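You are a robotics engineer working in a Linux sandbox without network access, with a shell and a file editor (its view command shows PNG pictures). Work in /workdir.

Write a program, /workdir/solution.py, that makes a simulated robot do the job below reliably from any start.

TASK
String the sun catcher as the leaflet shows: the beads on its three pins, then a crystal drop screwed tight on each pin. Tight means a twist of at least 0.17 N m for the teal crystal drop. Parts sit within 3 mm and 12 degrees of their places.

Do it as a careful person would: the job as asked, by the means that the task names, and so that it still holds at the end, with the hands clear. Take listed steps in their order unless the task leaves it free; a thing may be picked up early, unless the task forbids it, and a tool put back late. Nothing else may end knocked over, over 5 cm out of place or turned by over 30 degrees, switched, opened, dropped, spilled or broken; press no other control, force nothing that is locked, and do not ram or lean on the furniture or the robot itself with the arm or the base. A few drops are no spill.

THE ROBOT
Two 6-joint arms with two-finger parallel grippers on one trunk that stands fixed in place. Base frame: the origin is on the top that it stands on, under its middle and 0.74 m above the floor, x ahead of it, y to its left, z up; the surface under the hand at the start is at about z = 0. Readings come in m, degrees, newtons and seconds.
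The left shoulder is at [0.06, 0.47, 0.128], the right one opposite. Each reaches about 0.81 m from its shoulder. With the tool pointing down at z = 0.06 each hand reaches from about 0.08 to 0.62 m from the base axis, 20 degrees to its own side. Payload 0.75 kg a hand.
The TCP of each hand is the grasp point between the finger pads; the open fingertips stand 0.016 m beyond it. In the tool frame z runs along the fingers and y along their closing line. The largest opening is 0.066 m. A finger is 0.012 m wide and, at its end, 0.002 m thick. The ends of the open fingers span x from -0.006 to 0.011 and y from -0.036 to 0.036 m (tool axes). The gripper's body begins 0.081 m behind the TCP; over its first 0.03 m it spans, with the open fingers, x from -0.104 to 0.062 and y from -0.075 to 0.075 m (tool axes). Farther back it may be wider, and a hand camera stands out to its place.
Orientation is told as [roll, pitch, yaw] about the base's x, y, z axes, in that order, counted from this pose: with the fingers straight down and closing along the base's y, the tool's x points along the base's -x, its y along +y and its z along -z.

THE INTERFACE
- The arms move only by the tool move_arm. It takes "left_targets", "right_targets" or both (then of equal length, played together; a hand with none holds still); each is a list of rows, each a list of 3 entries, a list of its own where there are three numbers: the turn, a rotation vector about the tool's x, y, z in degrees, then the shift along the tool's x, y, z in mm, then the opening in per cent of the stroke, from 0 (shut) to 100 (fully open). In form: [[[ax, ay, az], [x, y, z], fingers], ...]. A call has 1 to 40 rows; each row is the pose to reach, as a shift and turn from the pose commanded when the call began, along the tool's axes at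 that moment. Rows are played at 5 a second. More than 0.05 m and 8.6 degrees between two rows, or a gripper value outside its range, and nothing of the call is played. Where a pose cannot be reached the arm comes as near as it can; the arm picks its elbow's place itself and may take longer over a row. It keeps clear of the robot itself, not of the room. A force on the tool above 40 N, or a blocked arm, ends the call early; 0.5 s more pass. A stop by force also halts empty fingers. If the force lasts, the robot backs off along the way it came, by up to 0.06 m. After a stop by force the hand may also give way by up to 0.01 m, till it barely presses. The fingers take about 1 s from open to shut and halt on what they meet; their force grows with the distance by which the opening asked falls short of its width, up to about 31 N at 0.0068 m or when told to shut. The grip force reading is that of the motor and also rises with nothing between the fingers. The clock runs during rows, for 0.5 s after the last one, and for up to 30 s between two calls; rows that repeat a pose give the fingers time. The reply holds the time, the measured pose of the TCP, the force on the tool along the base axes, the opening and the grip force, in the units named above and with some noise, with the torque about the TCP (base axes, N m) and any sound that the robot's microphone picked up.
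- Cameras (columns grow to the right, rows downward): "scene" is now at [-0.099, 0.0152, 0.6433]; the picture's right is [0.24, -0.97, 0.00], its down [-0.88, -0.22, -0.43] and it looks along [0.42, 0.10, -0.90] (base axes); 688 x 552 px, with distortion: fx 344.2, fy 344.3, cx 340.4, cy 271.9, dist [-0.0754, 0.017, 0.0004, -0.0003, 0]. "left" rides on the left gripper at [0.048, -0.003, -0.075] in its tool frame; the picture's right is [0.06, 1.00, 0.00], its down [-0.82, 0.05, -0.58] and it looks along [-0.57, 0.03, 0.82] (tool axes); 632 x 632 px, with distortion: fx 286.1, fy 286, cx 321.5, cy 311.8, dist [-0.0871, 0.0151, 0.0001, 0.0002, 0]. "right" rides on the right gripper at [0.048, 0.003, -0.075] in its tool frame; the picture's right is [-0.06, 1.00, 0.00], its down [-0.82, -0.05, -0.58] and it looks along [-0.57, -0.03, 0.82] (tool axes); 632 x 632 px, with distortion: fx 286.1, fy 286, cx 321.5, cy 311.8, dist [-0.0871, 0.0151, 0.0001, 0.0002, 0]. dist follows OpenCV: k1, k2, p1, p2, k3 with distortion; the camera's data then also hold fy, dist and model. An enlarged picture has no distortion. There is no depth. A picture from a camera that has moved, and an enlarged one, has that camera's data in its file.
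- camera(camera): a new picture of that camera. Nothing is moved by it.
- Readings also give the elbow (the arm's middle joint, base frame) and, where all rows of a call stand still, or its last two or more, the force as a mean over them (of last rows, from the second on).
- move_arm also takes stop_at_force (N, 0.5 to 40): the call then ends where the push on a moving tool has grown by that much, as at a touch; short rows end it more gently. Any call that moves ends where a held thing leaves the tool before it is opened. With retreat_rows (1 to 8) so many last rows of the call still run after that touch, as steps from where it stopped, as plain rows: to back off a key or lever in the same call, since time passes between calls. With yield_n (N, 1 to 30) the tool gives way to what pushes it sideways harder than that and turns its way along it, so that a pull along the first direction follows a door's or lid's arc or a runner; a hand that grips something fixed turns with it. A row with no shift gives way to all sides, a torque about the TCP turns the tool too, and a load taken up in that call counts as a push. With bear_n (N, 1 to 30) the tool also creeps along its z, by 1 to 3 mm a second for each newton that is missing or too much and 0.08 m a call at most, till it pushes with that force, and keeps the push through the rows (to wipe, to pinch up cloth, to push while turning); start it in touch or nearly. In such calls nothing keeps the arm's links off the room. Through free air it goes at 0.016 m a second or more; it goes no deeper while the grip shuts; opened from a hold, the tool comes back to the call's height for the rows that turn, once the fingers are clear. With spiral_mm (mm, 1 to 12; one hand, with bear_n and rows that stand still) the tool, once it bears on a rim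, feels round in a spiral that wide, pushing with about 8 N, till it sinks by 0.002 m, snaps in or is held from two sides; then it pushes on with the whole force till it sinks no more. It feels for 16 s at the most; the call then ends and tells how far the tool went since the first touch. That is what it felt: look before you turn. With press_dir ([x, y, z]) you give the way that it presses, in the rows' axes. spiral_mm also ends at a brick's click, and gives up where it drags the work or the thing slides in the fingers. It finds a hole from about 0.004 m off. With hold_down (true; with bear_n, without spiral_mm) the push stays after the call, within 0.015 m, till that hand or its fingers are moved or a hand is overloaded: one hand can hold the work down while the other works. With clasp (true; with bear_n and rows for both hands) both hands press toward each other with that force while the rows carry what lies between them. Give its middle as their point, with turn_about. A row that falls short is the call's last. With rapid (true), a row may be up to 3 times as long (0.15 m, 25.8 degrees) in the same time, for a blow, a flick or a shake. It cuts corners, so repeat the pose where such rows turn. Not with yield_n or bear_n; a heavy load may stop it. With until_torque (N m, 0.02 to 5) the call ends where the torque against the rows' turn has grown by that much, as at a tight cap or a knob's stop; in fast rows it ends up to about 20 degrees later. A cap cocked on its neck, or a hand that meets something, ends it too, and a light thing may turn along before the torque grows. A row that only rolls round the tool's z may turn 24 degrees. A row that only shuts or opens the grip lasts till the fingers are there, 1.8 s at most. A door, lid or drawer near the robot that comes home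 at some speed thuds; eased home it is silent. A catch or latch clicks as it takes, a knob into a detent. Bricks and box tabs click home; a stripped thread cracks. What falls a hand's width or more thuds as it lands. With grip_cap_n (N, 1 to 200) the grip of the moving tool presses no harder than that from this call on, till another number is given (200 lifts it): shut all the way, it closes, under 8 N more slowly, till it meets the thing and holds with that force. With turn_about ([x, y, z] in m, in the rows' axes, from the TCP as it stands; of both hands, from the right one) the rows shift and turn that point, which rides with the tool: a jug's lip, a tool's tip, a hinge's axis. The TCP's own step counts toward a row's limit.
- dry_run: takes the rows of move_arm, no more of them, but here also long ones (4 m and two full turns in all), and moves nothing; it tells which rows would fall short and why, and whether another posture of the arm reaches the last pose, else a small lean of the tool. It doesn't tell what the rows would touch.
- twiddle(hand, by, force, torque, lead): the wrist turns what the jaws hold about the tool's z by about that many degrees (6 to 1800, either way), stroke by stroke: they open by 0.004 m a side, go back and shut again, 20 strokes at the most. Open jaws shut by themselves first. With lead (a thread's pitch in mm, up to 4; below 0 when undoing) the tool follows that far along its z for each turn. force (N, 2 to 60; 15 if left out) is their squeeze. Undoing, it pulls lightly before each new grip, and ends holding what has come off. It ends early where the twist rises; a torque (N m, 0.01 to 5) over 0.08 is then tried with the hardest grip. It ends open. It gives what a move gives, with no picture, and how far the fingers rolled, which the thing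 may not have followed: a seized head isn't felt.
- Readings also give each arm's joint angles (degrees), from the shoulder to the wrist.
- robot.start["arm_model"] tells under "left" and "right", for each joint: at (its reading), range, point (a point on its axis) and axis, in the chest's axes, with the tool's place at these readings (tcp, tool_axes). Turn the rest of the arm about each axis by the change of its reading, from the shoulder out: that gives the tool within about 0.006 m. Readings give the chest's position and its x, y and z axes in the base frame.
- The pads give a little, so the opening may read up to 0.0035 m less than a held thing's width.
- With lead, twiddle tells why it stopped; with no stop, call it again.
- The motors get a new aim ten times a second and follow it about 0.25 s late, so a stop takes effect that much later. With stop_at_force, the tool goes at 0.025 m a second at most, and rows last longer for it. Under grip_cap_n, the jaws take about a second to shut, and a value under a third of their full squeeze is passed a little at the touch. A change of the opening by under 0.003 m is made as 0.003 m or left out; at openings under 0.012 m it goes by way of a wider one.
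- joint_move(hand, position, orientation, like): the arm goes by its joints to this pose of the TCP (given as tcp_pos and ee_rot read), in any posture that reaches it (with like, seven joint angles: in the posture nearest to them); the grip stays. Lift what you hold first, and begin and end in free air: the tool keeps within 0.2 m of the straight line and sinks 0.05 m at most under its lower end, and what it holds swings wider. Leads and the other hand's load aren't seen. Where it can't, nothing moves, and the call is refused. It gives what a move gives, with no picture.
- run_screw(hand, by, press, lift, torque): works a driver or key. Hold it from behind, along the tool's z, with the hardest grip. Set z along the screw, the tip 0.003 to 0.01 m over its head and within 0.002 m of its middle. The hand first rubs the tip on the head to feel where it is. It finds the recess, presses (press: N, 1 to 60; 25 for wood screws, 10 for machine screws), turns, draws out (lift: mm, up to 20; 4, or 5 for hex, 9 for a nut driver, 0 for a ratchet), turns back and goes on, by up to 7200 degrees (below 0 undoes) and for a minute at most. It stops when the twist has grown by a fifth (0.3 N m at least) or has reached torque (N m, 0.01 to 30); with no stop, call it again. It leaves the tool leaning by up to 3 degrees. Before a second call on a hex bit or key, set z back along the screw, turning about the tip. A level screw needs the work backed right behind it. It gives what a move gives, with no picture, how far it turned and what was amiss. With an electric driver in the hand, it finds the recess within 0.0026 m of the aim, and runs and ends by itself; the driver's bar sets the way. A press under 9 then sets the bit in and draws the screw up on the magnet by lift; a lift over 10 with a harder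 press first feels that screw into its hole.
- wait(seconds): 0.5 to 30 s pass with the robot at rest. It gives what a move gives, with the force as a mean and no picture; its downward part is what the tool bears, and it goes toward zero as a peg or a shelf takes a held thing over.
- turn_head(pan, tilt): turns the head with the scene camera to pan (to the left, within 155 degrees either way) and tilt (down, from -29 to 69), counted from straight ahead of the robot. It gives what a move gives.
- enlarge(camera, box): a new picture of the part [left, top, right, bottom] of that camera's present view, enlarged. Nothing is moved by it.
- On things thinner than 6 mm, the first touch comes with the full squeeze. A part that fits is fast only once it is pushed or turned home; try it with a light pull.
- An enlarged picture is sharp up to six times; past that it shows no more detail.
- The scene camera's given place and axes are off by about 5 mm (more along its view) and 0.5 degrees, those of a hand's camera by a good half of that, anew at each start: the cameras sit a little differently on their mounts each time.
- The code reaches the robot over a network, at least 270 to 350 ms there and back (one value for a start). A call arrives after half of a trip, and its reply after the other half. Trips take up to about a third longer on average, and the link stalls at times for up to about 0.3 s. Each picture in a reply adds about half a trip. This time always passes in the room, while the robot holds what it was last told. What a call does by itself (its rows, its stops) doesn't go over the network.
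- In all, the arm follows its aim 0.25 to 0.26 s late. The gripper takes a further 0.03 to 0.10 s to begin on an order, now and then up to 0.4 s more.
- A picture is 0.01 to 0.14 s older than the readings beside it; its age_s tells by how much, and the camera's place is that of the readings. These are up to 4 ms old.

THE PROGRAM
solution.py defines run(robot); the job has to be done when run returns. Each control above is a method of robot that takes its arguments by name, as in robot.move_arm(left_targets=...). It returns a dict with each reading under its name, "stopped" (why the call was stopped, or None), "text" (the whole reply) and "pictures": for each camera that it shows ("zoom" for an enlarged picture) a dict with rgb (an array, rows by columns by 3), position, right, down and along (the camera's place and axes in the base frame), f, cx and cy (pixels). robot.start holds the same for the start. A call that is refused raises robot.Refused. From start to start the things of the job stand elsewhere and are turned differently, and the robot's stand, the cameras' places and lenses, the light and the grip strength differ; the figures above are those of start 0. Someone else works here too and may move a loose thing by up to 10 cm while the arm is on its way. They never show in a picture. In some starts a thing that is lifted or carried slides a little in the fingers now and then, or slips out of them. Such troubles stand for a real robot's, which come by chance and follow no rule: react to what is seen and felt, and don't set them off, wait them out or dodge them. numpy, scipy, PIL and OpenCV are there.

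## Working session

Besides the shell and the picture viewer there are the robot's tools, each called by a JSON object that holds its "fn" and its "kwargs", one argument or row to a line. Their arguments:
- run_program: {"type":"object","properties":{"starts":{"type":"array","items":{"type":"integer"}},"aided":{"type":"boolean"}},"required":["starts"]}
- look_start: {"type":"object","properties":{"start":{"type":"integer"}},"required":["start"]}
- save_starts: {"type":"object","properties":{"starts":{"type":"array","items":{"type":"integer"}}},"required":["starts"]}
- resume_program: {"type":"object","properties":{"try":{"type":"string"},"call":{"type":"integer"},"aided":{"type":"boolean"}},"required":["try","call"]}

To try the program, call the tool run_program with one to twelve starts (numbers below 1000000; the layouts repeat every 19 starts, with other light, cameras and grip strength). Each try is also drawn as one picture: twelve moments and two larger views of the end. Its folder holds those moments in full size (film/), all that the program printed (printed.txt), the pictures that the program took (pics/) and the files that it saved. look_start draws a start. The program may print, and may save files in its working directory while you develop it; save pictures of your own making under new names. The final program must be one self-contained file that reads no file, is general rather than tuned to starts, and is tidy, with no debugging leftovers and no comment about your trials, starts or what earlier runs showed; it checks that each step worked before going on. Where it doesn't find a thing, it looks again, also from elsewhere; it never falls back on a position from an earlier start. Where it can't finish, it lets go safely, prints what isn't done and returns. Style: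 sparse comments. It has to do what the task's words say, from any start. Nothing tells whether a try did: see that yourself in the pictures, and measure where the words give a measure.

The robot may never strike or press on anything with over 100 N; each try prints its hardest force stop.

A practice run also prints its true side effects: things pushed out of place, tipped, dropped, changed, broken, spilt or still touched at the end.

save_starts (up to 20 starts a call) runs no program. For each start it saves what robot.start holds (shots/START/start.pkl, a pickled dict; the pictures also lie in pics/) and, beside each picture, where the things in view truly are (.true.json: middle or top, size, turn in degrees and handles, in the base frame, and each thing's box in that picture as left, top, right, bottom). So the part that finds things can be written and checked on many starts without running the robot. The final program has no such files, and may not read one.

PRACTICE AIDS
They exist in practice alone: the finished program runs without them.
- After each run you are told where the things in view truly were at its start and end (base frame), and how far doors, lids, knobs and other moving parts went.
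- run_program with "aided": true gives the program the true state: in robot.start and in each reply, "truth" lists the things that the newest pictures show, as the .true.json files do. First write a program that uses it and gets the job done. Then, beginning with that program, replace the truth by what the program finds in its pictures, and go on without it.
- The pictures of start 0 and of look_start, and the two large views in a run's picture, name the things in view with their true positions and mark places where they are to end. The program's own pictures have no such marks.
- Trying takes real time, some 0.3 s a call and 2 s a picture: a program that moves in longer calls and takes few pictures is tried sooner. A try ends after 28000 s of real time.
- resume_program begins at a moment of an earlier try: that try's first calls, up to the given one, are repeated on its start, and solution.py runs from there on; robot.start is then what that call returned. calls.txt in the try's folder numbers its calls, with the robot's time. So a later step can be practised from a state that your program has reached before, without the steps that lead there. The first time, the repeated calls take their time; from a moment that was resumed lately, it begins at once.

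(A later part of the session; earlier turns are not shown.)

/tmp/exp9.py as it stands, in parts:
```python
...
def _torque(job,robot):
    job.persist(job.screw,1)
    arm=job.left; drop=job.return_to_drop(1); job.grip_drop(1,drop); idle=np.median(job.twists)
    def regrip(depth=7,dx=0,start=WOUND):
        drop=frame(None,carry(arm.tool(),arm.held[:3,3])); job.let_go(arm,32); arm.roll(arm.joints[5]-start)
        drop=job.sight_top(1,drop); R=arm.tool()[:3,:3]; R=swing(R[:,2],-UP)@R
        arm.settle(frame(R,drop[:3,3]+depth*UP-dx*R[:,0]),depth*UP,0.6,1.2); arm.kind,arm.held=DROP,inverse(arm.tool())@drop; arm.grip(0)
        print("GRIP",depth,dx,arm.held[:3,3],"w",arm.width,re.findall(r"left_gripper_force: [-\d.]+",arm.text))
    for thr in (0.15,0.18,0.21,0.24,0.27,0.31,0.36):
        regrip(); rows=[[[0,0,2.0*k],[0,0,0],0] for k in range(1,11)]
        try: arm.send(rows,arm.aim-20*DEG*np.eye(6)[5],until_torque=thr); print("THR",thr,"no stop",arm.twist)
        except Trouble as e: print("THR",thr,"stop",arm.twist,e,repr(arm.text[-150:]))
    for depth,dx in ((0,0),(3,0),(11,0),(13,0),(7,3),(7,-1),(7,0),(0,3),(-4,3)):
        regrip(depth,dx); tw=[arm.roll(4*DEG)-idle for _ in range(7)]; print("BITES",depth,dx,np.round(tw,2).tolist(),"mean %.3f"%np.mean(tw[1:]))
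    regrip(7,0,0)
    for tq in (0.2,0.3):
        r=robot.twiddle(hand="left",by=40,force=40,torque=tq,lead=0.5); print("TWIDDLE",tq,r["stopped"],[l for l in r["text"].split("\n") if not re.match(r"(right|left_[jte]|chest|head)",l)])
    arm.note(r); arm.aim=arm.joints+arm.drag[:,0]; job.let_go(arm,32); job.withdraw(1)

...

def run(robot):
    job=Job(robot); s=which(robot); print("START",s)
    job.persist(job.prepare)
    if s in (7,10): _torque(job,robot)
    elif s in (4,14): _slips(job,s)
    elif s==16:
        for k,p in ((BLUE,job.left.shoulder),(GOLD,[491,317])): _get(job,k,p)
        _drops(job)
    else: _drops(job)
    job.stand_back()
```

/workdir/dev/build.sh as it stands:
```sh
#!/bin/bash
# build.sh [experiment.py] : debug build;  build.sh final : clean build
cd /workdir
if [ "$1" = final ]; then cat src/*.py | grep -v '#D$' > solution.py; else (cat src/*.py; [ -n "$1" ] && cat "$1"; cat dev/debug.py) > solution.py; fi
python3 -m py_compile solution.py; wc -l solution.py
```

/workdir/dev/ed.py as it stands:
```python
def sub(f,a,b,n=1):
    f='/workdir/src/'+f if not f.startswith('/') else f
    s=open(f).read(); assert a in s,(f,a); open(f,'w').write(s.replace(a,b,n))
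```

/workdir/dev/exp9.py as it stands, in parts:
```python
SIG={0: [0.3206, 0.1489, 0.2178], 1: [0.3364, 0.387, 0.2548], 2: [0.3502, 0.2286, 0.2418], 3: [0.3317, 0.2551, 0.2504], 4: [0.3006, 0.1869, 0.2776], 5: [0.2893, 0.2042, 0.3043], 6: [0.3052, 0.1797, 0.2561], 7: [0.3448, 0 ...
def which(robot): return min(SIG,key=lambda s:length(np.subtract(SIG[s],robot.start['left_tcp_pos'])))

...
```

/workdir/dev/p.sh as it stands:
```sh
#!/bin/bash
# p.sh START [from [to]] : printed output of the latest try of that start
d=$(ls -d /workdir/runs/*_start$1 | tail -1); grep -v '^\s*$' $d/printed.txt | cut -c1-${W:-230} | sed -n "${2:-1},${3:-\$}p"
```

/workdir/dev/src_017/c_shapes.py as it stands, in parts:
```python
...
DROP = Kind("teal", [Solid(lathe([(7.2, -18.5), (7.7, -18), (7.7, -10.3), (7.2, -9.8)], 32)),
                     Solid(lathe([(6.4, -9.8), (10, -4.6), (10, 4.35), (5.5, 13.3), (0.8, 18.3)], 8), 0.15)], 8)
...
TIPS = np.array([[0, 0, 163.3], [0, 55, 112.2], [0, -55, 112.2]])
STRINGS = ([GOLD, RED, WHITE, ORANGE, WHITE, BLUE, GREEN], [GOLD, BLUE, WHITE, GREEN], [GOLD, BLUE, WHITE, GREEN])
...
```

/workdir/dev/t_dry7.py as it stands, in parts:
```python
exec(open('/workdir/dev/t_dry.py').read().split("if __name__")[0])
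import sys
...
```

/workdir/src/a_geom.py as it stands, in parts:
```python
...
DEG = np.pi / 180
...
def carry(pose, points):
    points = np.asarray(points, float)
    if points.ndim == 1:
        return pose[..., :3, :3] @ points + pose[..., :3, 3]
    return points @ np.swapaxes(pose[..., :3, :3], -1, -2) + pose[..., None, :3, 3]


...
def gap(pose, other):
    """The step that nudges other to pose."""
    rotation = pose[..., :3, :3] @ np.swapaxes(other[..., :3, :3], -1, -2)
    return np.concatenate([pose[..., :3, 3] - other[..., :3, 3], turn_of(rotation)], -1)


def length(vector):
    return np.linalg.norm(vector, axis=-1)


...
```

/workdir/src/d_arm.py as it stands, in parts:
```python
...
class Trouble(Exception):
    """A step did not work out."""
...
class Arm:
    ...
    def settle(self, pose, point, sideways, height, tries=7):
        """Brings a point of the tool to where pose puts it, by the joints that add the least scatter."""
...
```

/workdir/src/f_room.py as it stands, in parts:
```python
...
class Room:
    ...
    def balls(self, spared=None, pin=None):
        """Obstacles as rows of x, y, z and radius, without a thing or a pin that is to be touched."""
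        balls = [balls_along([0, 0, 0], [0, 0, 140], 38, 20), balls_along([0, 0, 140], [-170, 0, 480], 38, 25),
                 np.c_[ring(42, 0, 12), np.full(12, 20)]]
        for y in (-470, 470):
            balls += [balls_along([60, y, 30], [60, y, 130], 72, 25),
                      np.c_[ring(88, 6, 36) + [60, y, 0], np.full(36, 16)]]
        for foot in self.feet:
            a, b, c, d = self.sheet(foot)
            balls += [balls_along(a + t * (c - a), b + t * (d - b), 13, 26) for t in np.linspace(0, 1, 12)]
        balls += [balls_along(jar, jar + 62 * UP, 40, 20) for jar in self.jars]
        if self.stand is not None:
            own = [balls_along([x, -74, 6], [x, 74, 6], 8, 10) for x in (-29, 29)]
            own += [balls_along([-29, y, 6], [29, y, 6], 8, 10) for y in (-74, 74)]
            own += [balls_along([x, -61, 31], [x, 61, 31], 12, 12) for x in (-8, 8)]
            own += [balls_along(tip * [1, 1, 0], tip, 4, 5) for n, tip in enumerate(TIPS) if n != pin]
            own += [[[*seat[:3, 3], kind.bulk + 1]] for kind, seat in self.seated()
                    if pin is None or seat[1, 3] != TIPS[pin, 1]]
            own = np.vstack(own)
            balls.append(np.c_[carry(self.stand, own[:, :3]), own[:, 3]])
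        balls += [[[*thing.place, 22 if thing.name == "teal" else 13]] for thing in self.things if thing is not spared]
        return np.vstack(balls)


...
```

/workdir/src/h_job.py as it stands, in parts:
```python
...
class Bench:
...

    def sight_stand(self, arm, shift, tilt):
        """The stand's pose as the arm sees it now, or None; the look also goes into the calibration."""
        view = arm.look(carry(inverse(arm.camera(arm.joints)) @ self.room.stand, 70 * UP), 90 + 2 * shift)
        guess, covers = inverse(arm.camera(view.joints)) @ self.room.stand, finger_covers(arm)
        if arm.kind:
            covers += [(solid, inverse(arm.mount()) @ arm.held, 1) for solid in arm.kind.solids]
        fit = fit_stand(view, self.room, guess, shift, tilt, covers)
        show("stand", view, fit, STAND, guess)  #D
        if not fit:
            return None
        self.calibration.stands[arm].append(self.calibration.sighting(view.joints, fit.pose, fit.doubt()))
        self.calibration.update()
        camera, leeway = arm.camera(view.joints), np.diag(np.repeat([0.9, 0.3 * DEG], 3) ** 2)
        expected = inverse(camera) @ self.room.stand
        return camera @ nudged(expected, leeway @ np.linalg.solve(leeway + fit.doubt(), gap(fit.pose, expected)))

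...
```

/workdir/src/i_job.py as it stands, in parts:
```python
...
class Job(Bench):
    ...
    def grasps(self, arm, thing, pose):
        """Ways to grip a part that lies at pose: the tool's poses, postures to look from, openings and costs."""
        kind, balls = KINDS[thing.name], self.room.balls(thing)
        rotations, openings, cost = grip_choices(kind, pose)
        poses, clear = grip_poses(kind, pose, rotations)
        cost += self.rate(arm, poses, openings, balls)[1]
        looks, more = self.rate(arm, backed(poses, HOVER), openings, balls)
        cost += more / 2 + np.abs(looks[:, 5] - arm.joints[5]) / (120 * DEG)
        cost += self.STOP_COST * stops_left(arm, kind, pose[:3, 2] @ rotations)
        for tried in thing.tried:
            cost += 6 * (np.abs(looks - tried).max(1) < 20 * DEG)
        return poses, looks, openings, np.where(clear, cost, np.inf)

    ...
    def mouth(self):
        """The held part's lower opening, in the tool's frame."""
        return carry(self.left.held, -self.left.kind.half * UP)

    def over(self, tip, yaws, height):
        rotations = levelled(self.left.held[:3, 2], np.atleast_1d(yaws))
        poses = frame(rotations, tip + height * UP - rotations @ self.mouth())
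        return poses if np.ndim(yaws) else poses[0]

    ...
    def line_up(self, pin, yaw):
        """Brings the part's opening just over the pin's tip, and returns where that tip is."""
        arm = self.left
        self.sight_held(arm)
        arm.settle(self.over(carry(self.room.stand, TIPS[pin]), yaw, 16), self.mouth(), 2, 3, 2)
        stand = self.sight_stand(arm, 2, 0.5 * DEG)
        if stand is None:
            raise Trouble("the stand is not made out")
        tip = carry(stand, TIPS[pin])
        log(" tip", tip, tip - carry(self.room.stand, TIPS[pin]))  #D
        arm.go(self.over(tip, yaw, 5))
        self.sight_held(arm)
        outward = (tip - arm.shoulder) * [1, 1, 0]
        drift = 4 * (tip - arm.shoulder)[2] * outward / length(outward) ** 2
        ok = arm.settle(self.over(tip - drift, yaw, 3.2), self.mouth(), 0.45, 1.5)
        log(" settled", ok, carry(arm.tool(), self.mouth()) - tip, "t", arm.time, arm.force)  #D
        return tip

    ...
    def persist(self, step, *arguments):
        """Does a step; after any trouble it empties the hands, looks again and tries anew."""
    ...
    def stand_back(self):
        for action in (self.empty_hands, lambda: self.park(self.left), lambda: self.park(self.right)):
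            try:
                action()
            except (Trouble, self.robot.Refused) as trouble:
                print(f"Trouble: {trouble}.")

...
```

```bash
cd /workdir && cat > /tmp/e6.py <<'E'
import sys; sys.path.insert(0,'/workdir/dev')
from ed import sub
sub('src/f_room.py','''        balls += [[[*thing.place, 22 if thing.name == "teal" else 13]] for thing in self.things if thing is not spared]
''','''        # The neighbours of a thing that is hard to get at may be brushed.
        scale = 0.75 ** spared.misses if spared else 1
        balls += [[[*thing.place, scale * (22 if thing.name == DROP.name else 13)]]
                  for thing in self.things if thing is not spared]
''')
sub('src/i_job.py','''        cost += more / 2 + np.abs(looks[:, 5] - arm.joints[5]) / (120 * DEG)
''','''        cost += more / 2 + np.abs(looks[:, 5] - arm.joints[5]) / (120 * DEG) + 3 * (arm is self.right)
''')
sub('src/h_job.py','''    def sight_stand(self, arm, shift, tilt):''','''    def sight_stand(self, arm, shift, tilt, rise=np.inf):''')
sub('src/h_job.py','''        if not fit:
            return None
        self.calibration.stands''','''        if not fit or abs(gap(fit.pose, guess)[:3] @ guess[:3, 2]) > rise:
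            return None
        self.calibration.stands''')
sub('src/i_job.py','''        arm.settle(self.over(carry(self.room.stand, TIPS[pin]), yaw, 16), self.mouth(), 2, 3, 2)
        stand = self.sight_stand(arm, 2, 0.5 * DEG)
        if stand is None:
            raise Trouble("the stand is not made out")
''','''        for height, rise in ((16, 2), (28, 3), (40, 8)):
            arm.settle(self.over(carry(self.room.stand, TIPS[pin]), yaw, height), self.mouth(), 2, 3, 2)
            stand = self.sight_stand(arm, 2, 0.5 * DEG, rise)
            if stand is not None:
                break
        else:
            raise Trouble("the stand is not made out")
''')
E
python3 /tmp/e6.py && python3 - <<'E'
s=open('/workdir/dev/exp9.py').read()
s=s.replace("    job.persist(job.screw,1)\n","    job.room.strung[1]=list(STRINGS[1]); job.persist(job.screw,1)\n")
i=s.index("def run(robot):")
s=s[:i]+'''_full=run
def run(robot):
    s=which(robot)
    if s not in (7,10) or length(np.subtract(SIG[s],robot.start['left_tcp_pos']))>0.001: return _full(robot)
    job=Job(robot); job.persist(job.prepare); _torque(job,robot); job.stand_back()
'''
open('/workdir/dev/exp10.py','w').write(s)
E
dev/build.sh dev/exp10.py
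```

```text
1838 solution.py
Traceback (most recent call last):
  File "/tmp/e6.py", line 3, in <module>
    sub('src/f_room.py','''        balls += [[[*thing.place, 22 if thing.name == "teal" else 13]] for thing in self.things if thing is not spared]
    ~~~^^^^^^^^^^^^^^^^^^^^^^^^^^^^^^^^^^^^^^^^^^^^^^^^^^^^^^^^^^^^^^^^^^^^^^^^^^^^^^^^^^^^^^^^^^^^^^^^^^^^^^^^^^^^^^^^^^^^^^^^^^^^^^^^^^^^^^^^^^^
    ''','''        # The neighbours of a thing that is hard to get at may be brushed.
    ^^^^^^^^^^^^^^^^^^^^^^^^^^^^^^^^^^^^^^^^^^^^^^^^^^^^^^^^^^^^^^^^^^^^^^^^^^^^^^^^^
    ...<2 lines>...
                      for thing in self.things if thing is not spared]
                      ^^^^^^^^^^^^^^^^^^^^^^^^^^^^^^^^^^^^^^^^^^^^^^^^
    ''')
    ^^^^
  File "/workdir/dev/ed.py", line 3, in sub
    s=open(f).read(); assert a in s,(f,a); open(f,'w').write(s.replace(a,b,n))
      ~~~~^^^
FileNotFoundError: [Errno 2] No such file or directory: '/workdir/src/src/f_room.py'
cat: dev/exp10.py: No such file or directory
```

```bash
cd /workdir && sed -i "s#'src/#'#" /tmp/e6.py && python3 /tmp/e6.py && python3 - <<'E'
s=open('/workdir/dev/exp9.py').read()
s=s.replace("    job.persist(job.screw,1)\n","    job.room.strung[1]=list(STRINGS[1]); job.persist(job.screw,1)\n")
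i=s.index("def run(robot):")
s=s[:i]+'''_full=run
def run(robot):
    s=which(robot)
    if s not in (7,10) or length(np.subtract(SIG[s],robot.start['left_tcp_pos']))>0.001: return _full(robot)
    job=Job(robot); job.persist(job.prepare); _torque(job,robot); job.stand_back()
'''
open('/workdir/dev/exp10.py','w').write(s)
E
dev/build.sh dev/exp10.py; grep -n "^def run\|^_full\|^_run" solution.py
```

```text
1905 solution.py
1802:def run(robot):
1872:_full=run
1873:def run(robot):
1900:_run=run
1901:def run(robot):
```

{"fn": "run_program", "kwargs": {
  "starts": [7,10,19,20,24,27,32,34,36,21]
}}

```text
start 7: the program ran to its end; ended at 648 s after 359 calls; force stops 0; side effects: none; picture: runs/019_start7/film.png
truly, at the start (base frame, m): gold spacer bead middle [0.411, 0.092, 0.005], turned 0.0 degrees; blue barrel bead middle [0.344, 0.276, 0.01], turned 114.0 degrees; white pearl bead middle [0.08, -0.208, 0.008], turned 122.0 degrees; green faceted bead middle [0.382, 0.01, 0.008], turned -32.0 degrees; gold spacer bead middle [0.093, -0.049, 0.005], turned -89.0 degrees; red round bead middle [0.174, 0.082, 0.009], turned -125.0 degrees; white pearl bead middle [0.405, -0.03, 0.008], turned -177.0 degrees; orange faceted bead middle [0.344, 0.324, 0.01], turned 105.0 degrees; white pearl bead middle [0.297, -0.236, 0.008], turned 99.0 degrees; blue barrel bead middle [0.219, 0.026, 0.01], turned -4.0 degrees; green faceted bead middle [0.269, 0.315, 0.008], turned -119.0 degrees; gold spacer bead middle [0.303, 0.198, 0.005], turned -35.0 degrees; blue barrel bead middle [0.382, 0.152, 0.01], turned -156.0 degrees; white pearl bead middle [0.135, 0.101, 0.008], turned 86.0 degrees; green faceted bead middle [0.216, 0.164, 0.008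], turned -108.0 degrees; teal crystal drop middle [0.313, -0.135, 0.01], turned -23.0 degrees
truly, at the end (base frame, m): gold spacer bead middle [0.411, 0.092, 0.005], turned 0.0 degrees; blue barrel bead middle [0.344, 0.276, 0.01], turned 114.0 degrees; white pearl bead middle [0.08, -0.208, 0.008], turned 122.0 degrees; green faceted bead middle [0.382, 0.01, 0.008], turned -32.0 degrees; gold spacer bead middle [0.093, -0.049, 0.005], turned -89.0 degrees; red round bead middle [0.174, 0.082, 0.009], turned -125.0 degrees; white pearl bead middle [0.405, -0.03, 0.008], turned -177.0 degrees; orange faceted bead middle [0.344, 0.324, 0.01], turned 105.0 degrees; white pearl bead middle [0.297, -0.236, 0.008], turned 99.0 degrees; blue barrel bead middle [0.219, 0.026, 0.01], turned -4.0 degrees; green faceted bead middle [0.269, 0.315, 0.008], turned -119.0 degrees; gold spacer bead middle [0.303, 0.198, 0.005], turned -35.0 degrees; white pearl bead middle [0.135, 0.101, 0.008], turned 86.0 degrees; green faceted bead middle [0.216, 0.164, 0.008], turned -108.0 degrees; teal crystal drop middle [0.313, -0.135, 0.01], turned -23.0 degrees; teal crystal drop middle [0.362, 0.233, 0.01], turned -157.0 degrees

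start 10: the program ran to its end; ended at 652 s after 357 calls; force stops 0; side effects: none; picture: runs/019_start10/film.png
truly, at the start (base frame, m): gold spacer bead middle [0.298, 0.223, 0.005], turned -27.0 degrees; blue barrel bead middle [0.355, 0.015, 0.01], turned -12.0 degrees; white pearl bead middle [0.127, -0.06, 0.008], turned -175.0 degrees; green faceted bead middle [0.181, 0.249, 0.008], turned 121.0 degrees; gold spacer bead middle [0.416, -0.031, 0.005], turned 65.0 degrees; red round bead middle [0.402, 0.024, 0.009], turned 150.0 degrees; white pearl bead middle [0.201, -0.111, 0.008], turned -145.0 degrees; orange faceted bead middle [0.157, 0.166, 0.01], turned -137.0 degrees; white pearl bead middle [0.042, -0.101, 0.008], turned 38.0 degrees; blue barrel bead middle [0.257, -0.14, 0.01], turned -137.0 degrees; green faceted bead middle [0.397, 0.132, 0.008], turned -62.0 degrees; gold spacer bead middle [0.316, 0.437, 0.005], turned 44.0 degrees; blue barrel bead middle [0.401, -0.257, 0.01], turned -165.0 degrees; white pearl bead middle [0.296, -0.23, 0.008], turned 91.0 degrees; green faceted bead middle [0.236, 0.192, 0.008], turned -39.0 degrees; teal crystal drop middle [0.343, -0.195, 0.01], turned -95.0 degrees
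truly, at the end (base frame, m): gold spacer bead middle [0.298, 0.223, 0.005], turned -27.0 degrees; blue barrel bead middle [0.355, 0.015, 0.01], turned -12.0 degrees; white pearl bead middle [0.127, -0.06, 0.008], turned -175.0 degrees; green faceted bead middle [0.181, 0.249, 0.008], turned 121.0 degrees; gold spacer bead middle [0.416, -0.031, 0.005], turned 65.0 degrees; red round bead middle [0.402, 0.024, 0.009], turned 150.0 degrees; white pearl bead middle [0.201, -0.111, 0.008], turned -145.0 degrees; orange faceted bead middle [0.157, 0.166, 0.01], turned -137.0 degrees; white pearl bead middle [0.042, -0.101, 0.008], turned 38.0 degrees; blue barrel bead middle [0.257, -0.14, 0.01], turned -137.0 degrees; green faceted bead middle [0.397, 0.132, 0.008], turned -62.0 degrees; gold spacer bead middle [0.316, 0.437, 0.005], turned 44.0 degrees; blue barrel bead middle [0.401, -0.257, 0.01], turned -165.0 degrees; white pearl bead middle [0.296, -0.23, 0.008], turned 91.0 degrees; green faceted bead middle [0.236, 0.192, 0.008], turned -39.0 degrees; teal crystal drop middle [0.343, -0.195, 0.01], turned -95.0 degrees

start 19: the program ran to its end; ended at 1553 s after 1004 calls; force stops 0; side effects: none; picture: runs/019_start19/film.png
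truly, at the start (base frame, m): gold spacer bead middle [0.302, 0.445, 0.005], turned -139.0 degrees; blue barrel bead middle [0.121, 0.211, 0.01], turned 71.0 degrees; white pearl bead middle [0.14, 0.015, 0.008], turned -172.0 degrees; green faceted bead middle [0.061, 0.219, 0.008], turned -92.0 degrees; gold spacer bead middle [0.229, -0.118, 0.005], turned -164.0 degrees; red round bead middle [0.358, 0.392, 0.009], turned -119.0 degrees; white pearl bead middle [0.184, -0.099, 0.008], turned 139.0 degrees; orange faceted bead middle [0.322, 0.046, 0.01], turned 98.0 degrees; white pearl bead middle [0.391, -0.06, 0.008], turned 50.0 degrees; blue barrel bead middle [0.078, -0.138, 0.01], turned 10.0 degrees; green faceted bead middle [0.38, 0.101, 0.008], turned 133.0 degrees; gold spacer bead middle [0.212, 0.255, 0.005], turned 146.0 degrees; blue barrel bead middle [0.14, -0.127, 0.01], turned -51.0 degrees; white pearl bead middle [0.165, 0.117, 0.008], turned -111.0 degrees; green faceted bead middle [0.121, 0.074, 0.008], turned 47.0 degrees; teal crystal drop middle [0.373, 0.168, 0.01], turned -130.0 degrees
truly, at the end (base frame, m): gold spacer bead middle [0.236, 0.165, 0.051], turned -84.0 degrees; blue barrel bead middle [0.235, 0.11, 0.132], turned 81.0 degrees; white pearl bead middle [0.235, 0.11, 0.114], turned -164.0 degrees; green faceted bead middle [0.236, 0.11, 0.149], turned -71.0 degrees; gold spacer bead middle [0.234, 0.056, 0.051], turned 85.0 degrees; red round bead middle [0.235, 0.111, 0.064], turned -158.0 degrees; white pearl bead middle [0.236, 0.164, 0.083], turned -174.0 degrees; orange faceted bead middle [0.236, 0.11, 0.097], turned 92.0 degrees; white pearl bead middle [0.235, 0.055, 0.083], turned 33.0 degrees; blue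 barrel bead middle [0.235, 0.055, 0.066], turned 67.0 degrees; green faceted bead middle [0.235, 0.054, 0.098], turned -156.0 degrees; gold spacer bead middle [0.236, 0.11, 0.051], turned 130.0 degrees; blue barrel bead middle [0.236, 0.164, 0.066], turned -37.0 degrees; white pearl bead middle [0.236, 0.11, 0.08], turned 13.0 degrees; green faceted bead middle [0.235, 0.165, 0.098], turned 58.0 degrees; teal crystal drop middle [0.235, 0.055, 0.124], turned -23.0 degrees

start 20: the program ran to its end; ended at 1635 s after 1055 calls; force stops 0; side effects: none; picture: runs/019_start20/film.png
truly, at the start (base frame, m): gold spacer bead middle [0.134, 0.33, 0.005], turned 146.0 degrees; blue barrel bead middle [0.245, 0.445, 0.01], turned -98.0 degrees; white pearl bead middle [0.35, 0.069, 0.008], turned 117.0 degrees; green faceted bead middle [0.343, 0.362, 0.008], turned 62.0 degrees; gold spacer bead middle [0.085, -0.049, 0.005], turned 123.0 degrees; red round bead middle [0.047, 0.119, 0.009], turned -114.0 degrees; white pearl bead middle [0.21, -0.077, 0.008], turned 59.0 degrees; orange faceted bead middle [0.2, 0.227, 0.01], turned -168.0 degrees; white pearl bead middle [0.331, 0.197, 0.008], turned -52.0 degrees; blue barrel bead middle [0.24, -0.141, 0.01], turned 47.0 degrees; green faceted bead middle [0.286, -0.104, 0.008], turned -169.0 degrees; gold spacer bead middle [0.241, -0.031, 0.005], turned -81.0 degrees; blue barrel bead middle [0.384, 0.145, 0.01], turned -99.0 degrees; white pearl bead middle [0.305, 0.097, 0.008], turned -89.0 degrees; green faceted bead middle [0.225, 0.267, 0.008], turned 73.0 degrees; teal crystal drop middle [0.154, -0.145, 0.01], turned 22.0 degrees
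truly, at the end (base frame, m): gold spacer bead middle [0.236, 0.11, 0.051], turned 153.0 degrees; blue barrel bead middle [0.236, 0.11, 0.132], turned -163.0 degrees; white pearl bead middle [0.235, 0.165, 0.083], turned 117.0 degrees; green faceted bead middle [0.236, 0.165, 0.098], turned 16.0 degrees; gold spacer bead middle [0.234, 0.055, 0.051], turned 62.0 degrees; red round bead middle [0.235, 0.11, 0.064], turned -64.0 degrees; white pearl bead middle [0.235, 0.054, 0.083], turned -6.0 degrees; orange faceted bead middle [0.235, 0.11, 0.097], turned 172.0 degrees; white pearl bead middle [0.235, 0.11, 0.08], turned -36.0 degrees; blue barrel bead middle [0.235, 0.054, 0.066], turned 83.0 degrees; green faceted bead middle [0.235, 0.056, 0.098], turned -122.0 degrees; gold spacer bead middle [0.235, 0.165, 0.051], turned 32.0 degrees; blue barrel bead middle [0.234, 0.165, 0.066], turned -91.0 degrees; white pearl bead middle [0.236, 0.11, 0.114], turned 174.0 degrees; green faceted bead middle [0.236, 0.11, 0.149], turned 54.0 degrees; teal crystal drop middle [0.235, 0.11, 0.175], turned -87.0 degrees

start 24: the program ran to its end; ended at 1792 s after 1164 calls; force stops 0; side effects: none; picture: runs/019_start24/film.png
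truly, at the start (base frame, m): gold spacer bead middle [0.23, 0.27, 0.005], turned 50.0 degrees; blue barrel bead middle [0.202, 0.317, 0.01], turned 89.0 degrees; white pearl bead middle [0.194, 0.071, 0.008], turned 25.0 degrees; green faceted bead middle [0.268, 0.441, 0.008], turned 43.0 degrees; gold spacer bead middle [0.265, -0.169, 0.005], turned -103.0 degrees; red round bead middle [0.361, 0.115, 0.009], turned -157.0 degrees; white pearl bead middle [0.067, 0.108, 0.008], turned -25.0 degrees; orange faceted bead middle [0.298, 0.392, 0.01], turned 40.0 degrees; white pearl bead middle [0.297, 0.041, 0.008], turned 145.0 degrees; blue barrel bead middle [0.155, 0.165, 0.01], turned -17.0 degrees; green faceted bead middle [0.26, 0.345, 0.008], turned -17.0 degrees; gold spacer bead middle [0.163, 0.403, 0.005], turned -145.0 degrees; blue barrel bead middle [0.415, -0.083, 0.01], turned -39.0 degrees; white pearl bead middle [0.432, 0.277, 0.008], turned -83.0 degrees; green faceted bead middle [0.205, 0.203, 0.008], turned -110.0 degrees; teal crystal drop middle [0.341, -0.053, 0.01], turned -84.0 degrees
truly, at the end (base frame, m): gold spacer bead middle [0.283, 0.161, 0.051], turned 75.0 degrees; blue barrel bead middle [0.283, 0.16, 0.132], turned 99.0 degrees; white pearl bead middle [0.283, 0.161, 0.114], turned 38.0 degrees; green faceted bead middle [0.28, 0.105, 0.098], turned -7.0 degrees; gold spacer bead middle [0.282, 0.105, 0.051], turned -61.0 degrees; red round bead middle [0.283, 0.161, 0.064], turned -172.0 degrees; white pearl bead middle [0.283, 0.161, 0.08], turned -3.0 degrees; orange faceted bead middle [0.283, 0.161, 0.097], turned -7.0 degrees; white pearl bead middle [0.281, 0.106, 0.083], turned 128.0 degrees; blue barrel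 bead middle [0.286, 0.216, 0.066], turned 19.0 degrees; green faceted bead middle [0.284, 0.161, 0.149], turned -42.0 degrees; gold spacer bead middle [0.285, 0.215, 0.051], turned -44.0 degrees; blue barrel bead middle [0.281, 0.106, 0.066], turned 29.0 degrees; white pearl bead middle [0.285, 0.216, 0.083], turned -151.0 degrees; green faceted bead middle [0.286, 0.215, 0.098], turned -136.0 degrees; teal crystal drop middle [0.283, 0.16, 0.175], turned -27.0 degrees

start 27: the program ran to its end; ended at 1778 s after 1091 calls; force stops 0; side effects: none; picture: runs/019_start27/film.png
truly, at the start (base frame, m): gold spacer bead middle [0.151, 0.187, 0.005], turned 71.0 degrees; blue barrel bead middle [0.217, 0.005, 0.01], turned -79.0 degrees; white pearl bead middle [0.371, 0.089, 0.008], turned -153.0 degrees; green faceted bead middle [0.312, 0.22, 0.008], turned 47.0 degrees; gold spacer bead middle [0.282, -0.22, 0.005], turned -81.0 degrees; red round bead middle [0.33, 0.177, 0.009], turned 78.0 degrees; white pearl bead middle [0.169, -0.273, 0.008], turned 101.0 degrees; orange faceted bead middle [0.346, -0.12, 0.01], turned -159.0 degrees; white pearl bead middle [0.118, 0.127, 0.008], turned -6.0 degrees; blue barrel bead middle [0.216, 0.074, 0.01], turned 76.0 degrees; green faceted bead middle [0.358, 0.007, 0.008], turned 134.0 degrees; gold spacer bead middle [0.4, 0.31, 0.005], turned 115.0 degrees; blue barrel bead middle [0.116, -0.107, 0.01], turned -109.0 degrees; white pearl bead middle [0.291, -0.053, 0.008], turned 102.0 degrees; green faceted bead middle [0.272, 0.185, 0.008], turned 111.0 degrees; teal crystal drop middle [0.145, -0.052, 0.01], turned -127.0 degrees
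truly, at the end (base frame, m): gold spacer bead middle [0.287, 0.061, 0.051], turned 83.0 degrees; blue barrel bead middle [0.289, 0.115, 0.066], turned 134.0 degrees; white pearl bead middle [0.287, 0.061, 0.114], turned 176.0 degrees; green faceted bead middle [0.289, 0.114, 0.098], turned 27.0 degrees; gold spacer bead middle [0.284, 0.005, 0.051], turned -22.0 degrees; red round bead middle [0.286, 0.061, 0.064], turned 78.0 degrees; white pearl bead middle [0.284, 0.005, 0.083], turned 144.0 degrees; orange faceted bead middle [0.286, 0.061, 0.097], turned -164.0 degrees; white pearl bead middle [0.286, 0.06, 0.08], turned -7.0 degrees; blue barrel bead middle [0.286, 0.06, 0.132], turned 162.0 degrees; green faceted bead middle [0.284, 0.006, 0.098], turned 101.0 degrees; gold spacer bead middle [0.288, 0.115, 0.051], turned -156.0 degrees; blue barrel bead middle [0.285, 0.005, 0.066], turned -100.0 degrees; white pearl bead middle [0.288, 0.115, 0.083], turned 96.0 degrees; green faceted bead middle [0.286, 0.06, 0.149], turned 91.0 degrees; teal crystal drop middle [0.286, 0.06, 0.175], turned -52.0 degrees

start 32: the program ran to its end; ended at 2073 s after 1283 calls; force stops 0; side effects: none; picture: runs/019_start32/film.png
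truly, at the start (base frame, m): gold spacer bead middle [0.493, 0.362, 0.005], turned -50.0 degrees; blue barrel bead middle [0.202, 0.154, 0.01], turned -165.0 degrees; white pearl bead middle [0.076, -0.026, 0.008], turned 14.0 degrees; green faceted bead middle [0.124, -0.061, 0.008], turned 101.0 degrees; gold spacer bead middle [0.19, 0.115, 0.005], turned -1.0 degrees; red round bead middle [0.211, -0.019, 0.009], turned -55.0 degrees; white pearl bead middle [0.135, -0.16, 0.008], turned 65.0 degrees; orange faceted bead middle [0.447, 0.289, 0.01], turned 5.0 degrees; white pearl bead middle [0.411, 0.015, 0.008], turned -7.0 degrees; blue barrel bead middle [0.151, -0.01, 0.01], turned 93.0 degrees; green faceted bead middle [0.109, 0.119, 0.008], turned 134.0 degrees; gold spacer bead middle [0.252, 0.388, 0.005], turned -159.0 degrees; blue barrel bead middle [0.157, -0.114, 0.01], turned 120.0 degrees; white pearl bead middle [0.213, -0.122, 0.008], turned 156.0 degrees; green faceted bead middle [0.242, 0.285, 0.008], turned -45.0 degrees; teal crystal drop middle [0.047, -0.073, 0.01], turned 20.0 degrees
truly, at the end (base frame, m): gold spacer bead middle [0.284, 0.005, 0.051], turned 147.0 degrees; blue barrel bead middle [0.284, 0.061, 0.132], turned -155.0 degrees; white pearl bead middle [0.285, 0.116, 0.083], turned 12.0 degrees; green faceted bead middle [0.283, 0.006, 0.098], turned 52.0 degrees; gold spacer bead middle [0.285, 0.115, 0.051], turned 140.0 degrees; red round bead middle [0.285, 0.061, 0.064], turned -77.0 degrees; white pearl bead middle [0.283, 0.005, 0.083], turned 96.0 degrees; orange faceted bead middle [0.284, 0.061, 0.097], turned 35.0 degrees; white pearl bead middle [0.284, 0.06, 0.08], turned 88.0 degrees; blue barrel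 bead middle [0.284, 0.116, 0.066], turned 72.0 degrees; green faceted bead middle [0.285, 0.116, 0.098], turned 145.0 degrees; gold spacer bead middle [0.284, 0.061, 0.051], turned -175.0 degrees; blue barrel bead middle [0.283, 0.005, 0.066], turned 175.0 degrees; white pearl bead middle [0.284, 0.06, 0.114], turned 166.0 degrees; green faceted bead middle [0.284, 0.06, 0.149], turned -65.0 degrees; teal crystal drop middle [0.284, 0.06, 0.175], turned 113.0 degrees

start 34: the program ran to its end; ended at 1614 s after 1015 calls; force stops 0; side effects: none; picture: runs/019_start34/film.png
truly, at the start (base frame, m): gold spacer bead middle [0.355, 0.355, 0.005], turned -123.0 degrees; blue barrel bead middle [0.266, 0.442, 0.01], turned 10.0 degrees; white pearl bead middle [0.266, 0.236, 0.008], turned 90.0 degrees; green faceted bead middle [0.311, 0.269, 0.008], turned -96.0 degrees; gold spacer bead middle [0.358, 0.138, 0.005], turned 137.0 degrees; red round bead middle [0.085, 0.086, 0.009], turned 90.0 degrees; white pearl bead middle [0.395, 0.0, 0.008], turned -94.0 degrees; orange faceted bead middle [0.104, 0.135, 0.01], turned -176.0 degrees; white pearl bead middle [0.176, -0.086, 0.008], turned -16.0 degrees; blue barrel bead middle [0.401, -0.078, 0.01], turned -171.0 degrees; green faceted bead middle [0.194, 0.143, 0.008], turned 34.0 degrees; gold spacer bead middle [0.363, 0.065, 0.005], turned -25.0 degrees; blue barrel bead middle [0.326, -0.171, 0.01], turned -24.0 degrees; white pearl bead middle [0.424, -0.119, 0.008], turned -60.0 degrees; green faceted bead middle [0.186, 0.344, 0.008], turned 164.0 degrees; teal crystal drop middle [0.253, -0.074, 0.01], turned -170.0 degrees
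truly, at the end (base frame, m): gold spacer bead middle [0.284, 0.11, 0.051], turned -160.0 degrees; blue barrel bead middle [0.284, 0.11, 0.132], turned -38.0 degrees; white pearl bead middle [0.285, 0.11, 0.08], turned 66.0 degrees; green faceted bead middle [0.285, 0.165, 0.098], turned -111.0 degrees; gold spacer bead middle [0.285, 0.164, 0.051], turned -154.0 degrees; red round bead middle [0.285, 0.109, 0.064], turned 109.0 degrees; white pearl bead middle [0.285, 0.109, 0.114], turned -100.0 degrees; orange faceted bead middle [0.284, 0.109, 0.097], turned -146.0 degrees; white pearl bead middle [0.284, 0.165, 0.083], turned 50.0 degrees; blue barrel bead middle [0.285, 0.164, 0.066], turned -126.0 degrees; green faceted bead middle [0.285, 0.054, 0.098], turned 123.0 degrees; gold spacer bead middle [0.285, 0.055, 0.051], turned -91.0 degrees; blue barrel bead middle [0.284, 0.055, 0.066], turned 31.0 degrees; white pearl bead middle [0.285, 0.054, 0.083], turned -19.0 degrees; green faceted bead middle [0.285, 0.109, 0.149], turned 147.0 degrees; teal crystal drop middle [0.285, 0.11, 0.175], turned 163.0 degrees

start 36: the program ran to its end; ended at 1889 s after 1178 calls; force stops 0; side effects: none; picture: runs/019_start36/film.png
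truly, at the start (base frame, m): gold spacer bead middle [0.166, 0.325, 0.005], turned -162.0 degrees; blue barrel bead middle [0.275, 0.18, 0.01], turned -9.0 degrees; white pearl bead middle [0.202, 0.055, 0.008], turned 54.0 degrees; green faceted bead middle [0.372, 0.374, 0.008], turned 142.0 degrees; gold spacer bead middle [0.057, -0.091, 0.005], turned -73.0 degrees; red round bead middle [0.414, 0.01, 0.009], turned -106.0 degrees; white pearl bead middle [0.227, -0.152, 0.008], turned -81.0 degrees; orange faceted bead middle [0.236, 0.306, 0.01], turned 91.0 degrees; white pearl bead middle [0.126, -0.046, 0.008], turned 98.0 degrees; blue barrel bead middle [0.445, 0.128, 0.01], turned -173.0 degrees; green faceted bead middle [0.109, 0.12, 0.008], turned -103.0 degrees; gold spacer bead middle [0.243, 0.382, 0.005], turned -58.0 degrees; blue barrel bead middle [0.341, -0.262, 0.01], turned -70.0 degrees; white pearl bead middle [0.207, 0.122, 0.008], turned -165.0 degrees; green faceted bead middle [0.107, 0.001, 0.008], turned -81.0 degrees; teal crystal drop middle [0.292, -0.157, 0.01], turned -173.0 degrees
truly, at the end (base frame, m): gold spacer bead middle [0.285, 0.06, 0.051], turned -161.0 degrees; blue barrel bead middle [0.285, 0.06, 0.132], turned -29.0 degrees; white pearl bead middle [0.285, 0.061, 0.114], turned 127.0 degrees; green faceted bead middle [0.285, 0.115, 0.098], turned 91.0 degrees; gold spacer bead middle [0.285, 0.005, 0.051], turned -118.0 degrees; red round bead middle [0.285, 0.06, 0.064], turned -117.0 degrees; white pearl bead middle [0.286, 0.005, 0.083], turned -5.0 degrees; orange faceted bead middle [0.285, 0.061, 0.097], turned 81.0 degrees; white pearl bead middle [0.285, 0.116, 0.083], turned 116.0 degrees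; blue barrel bead middle [0.286, 0.114, 0.066], turned 162.0 degrees; green faceted bead middle [0.285, 0.06, 0.149], turned -92.0 degrees; gold spacer bead middle [0.285, 0.115, 0.051], turned 30.0 degrees; blue barrel bead middle [0.285, 0.006, 0.066], turned -1.0 degrees; white pearl bead middle [0.285, 0.06, 0.08], turned -99.0 degrees; green faceted bead middle [0.285, 0.005, 0.098], turned -114.0 degrees; teal crystal drop middle [0.285, 0.06, 0.175], turned 76.0 degrees

start 21: the program ran to its end; ended at 2028 s after 1336 calls; force stops 0; side effects: none; picture: runs/019_start21/film.png
truly, at the start (base frame, m): gold spacer bead middle [0.368, 0.019, 0.005], turned 146.0 degrees; blue barrel bead middle [0.379, 0.137, 0.01], turned 92.0 degrees; white pearl bead middle [0.313, -0.199, 0.008], turned 27.0 degrees; green faceted bead middle [0.244, 0.405, 0.008], turned 53.0 degrees; gold spacer bead middle [0.081, 0.046, 0.005], turned 98.0 degrees; red round bead middle [0.233, 0.218, 0.009], turned -17.0 degrees; white pearl bead middle [0.416, -0.212, 0.008], turned -82.0 degrees; orange faceted bead middle [0.297, -0.079, 0.01], turned -47.0 degrees; white pearl bead middle [0.554, -0.198, 0.008], turned 111.0 degrees; blue barrel bead middle [0.194, -0.181, 0.01], turned -36.0 degrees; green faceted bead middle [0.117, 0.134, 0.008], turned -122.0 degrees; gold spacer bead middle [0.204, 0.051, 0.005], turned -170.0 degrees; blue barrel bead middle [0.206, 0.001, 0.01], turned 94.0 degrees; white pearl bead middle [0.366, 0.1, 0.008], turned 35.0 degrees; green faceted bead middle [0.151, 0.059, 0.008], turned -126.0 degrees; teal crystal drop middle [0.229, -0.121, 0.01], turned -68.0 degrees
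truly, at the end (base frame, m): gold spacer bead middle [0.282, 0.005, 0.051], turned 64.0 degrees; blue barrel bead middle [0.284, 0.06, 0.132], turned 68.0 degrees; white pearl bead middle [0.283, 0.061, 0.114], turned 78.0 degrees; green faceted bead middle [0.284, 0.115, 0.098], turned 123.0 degrees; gold spacer bead middle [0.285, 0.114, 0.051], turned 170.0 degrees; red round bead middle [0.283, 0.061, 0.064], turned -52.0 degrees; white pearl bead middle [0.285, 0.115, 0.083], turned 113.0 degrees; orange faceted bead middle [0.283, 0.06, 0.097], turned -56.0 degrees; white pearl bead middle [0.282, 0.006, 0.083], turned 170.0 degrees; blue barrel bead middle [0.282, 0.004, 0.066], turned 35.0 degrees; green faceted bead middle [0.284, 0.061, 0.149], turned -118.0 degrees; gold spacer bead middle [0.284, 0.061, 0.051], turned -121.0 degrees; blue barrel bead middle [0.285, 0.115, 0.066], turned -76.0 degrees; white pearl bead middle [0.283, 0.061, 0.08], turned -87.0 degrees; green faceted bead middle [0.281, 0.004, 0.098], turned -118.0 degrees; teal crystal drop middle [0.283, 0.06, 0.175], turned 117.0 degrees
```

```bash
cd /workdir; cp -r src dev/src_019; for s in 19 20 24 27 32 34 36 21; do echo "== $s"; dev/p.sh $s | grep -E "Trouble|TWIST|Not done|Giving|strung and|Traceback|roll stop" | cut -c1-150; done
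```

```text
== 19
TWIST pin 1 0.3 idle 0.06 t 935.9
TWIST pin 2 0.28 idle 0.07 t 1196.9
Trouble: neither hand can get at a teal part.
TWIST pin 0 0.27 idle 0.07 t 1541.1
The sun catcher is strung and its drops are tight.
== 20
TWIST pin 1 0.28 idle 0.08 t 976.9
TWIST pin 2 0.26 idle 0.08 t 1284.1
TWIST pin 0 0.26 idle 0.08 t 1623.1
The sun catcher is strung and its drops are tight.
== 24
Trouble: neither hand can get at a orange part.
Trouble: neither hand can get at a gold part.
TWIST pin 1 0.26 idle 0.09 t 1125.1
TWIST pin 2 0.28 idle 0.09 t 1436.2
TWIST pin 0 0.23 idle 0.09 t 1779.6
The sun catcher is strung and its drops are tight.
== 27
TWIST pin 1 0.31 idle 0.07 t 1167.1
TWIST pin 2 0.32 idle 0.07 t 1467.0
TWIST pin 0 0.28 idle 0.07 t 1764.7
The sun catcher is strung and its drops are tight.
== 32
Trouble: the left arm was stopped: out of reach.
Trouble: the white part has shifted in the fingers.
Trouble: the white part has shifted in the fingers.
Trouble: the white part has shifted in the fingers.
TWIST pin 1 0.26 idle 0.07 t 1267.9
TWIST pin 2 0.26 idle 0.07 t 1636.8
TWIST pin 0 0.3 idle 0.07 t 2060.5
The sun catcher is strung and its drops are tight.
== 34
TWIST pin 1 0.31 idle 0.08 t 1069.1
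TWIST pin 2 0.27 idle 0.08 t 1302.0
TWIST pin 0 0.29 idle 0.08 t 1601.5
The sun catcher is strung and its drops are tight.
== 36
TWIST pin 1 0.23 idle 0.08 t 1165.4
TWIST pin 2 0.26 idle 0.07 t 1485.8
TWIST pin 0 0.27 idle 0.07 t 1876.5
The sun catcher is strung and its drops are tight.
== 21
Trouble: a pose is out of the right arm's reach.
TWIST pin 1 0.23 idle 0.08 t 1261.0
TWIST pin 2 0.23 idle 0.09 t 1580.6
TWIST pin 0 0.2 idle 0.09 t 1899.7
Trouble: the drop took a twist of only 0.20 N m.
TWIST pin 0 0.21 idle 0.09 t 2016.2
The sun catcher is strung and its drops are tight.
```

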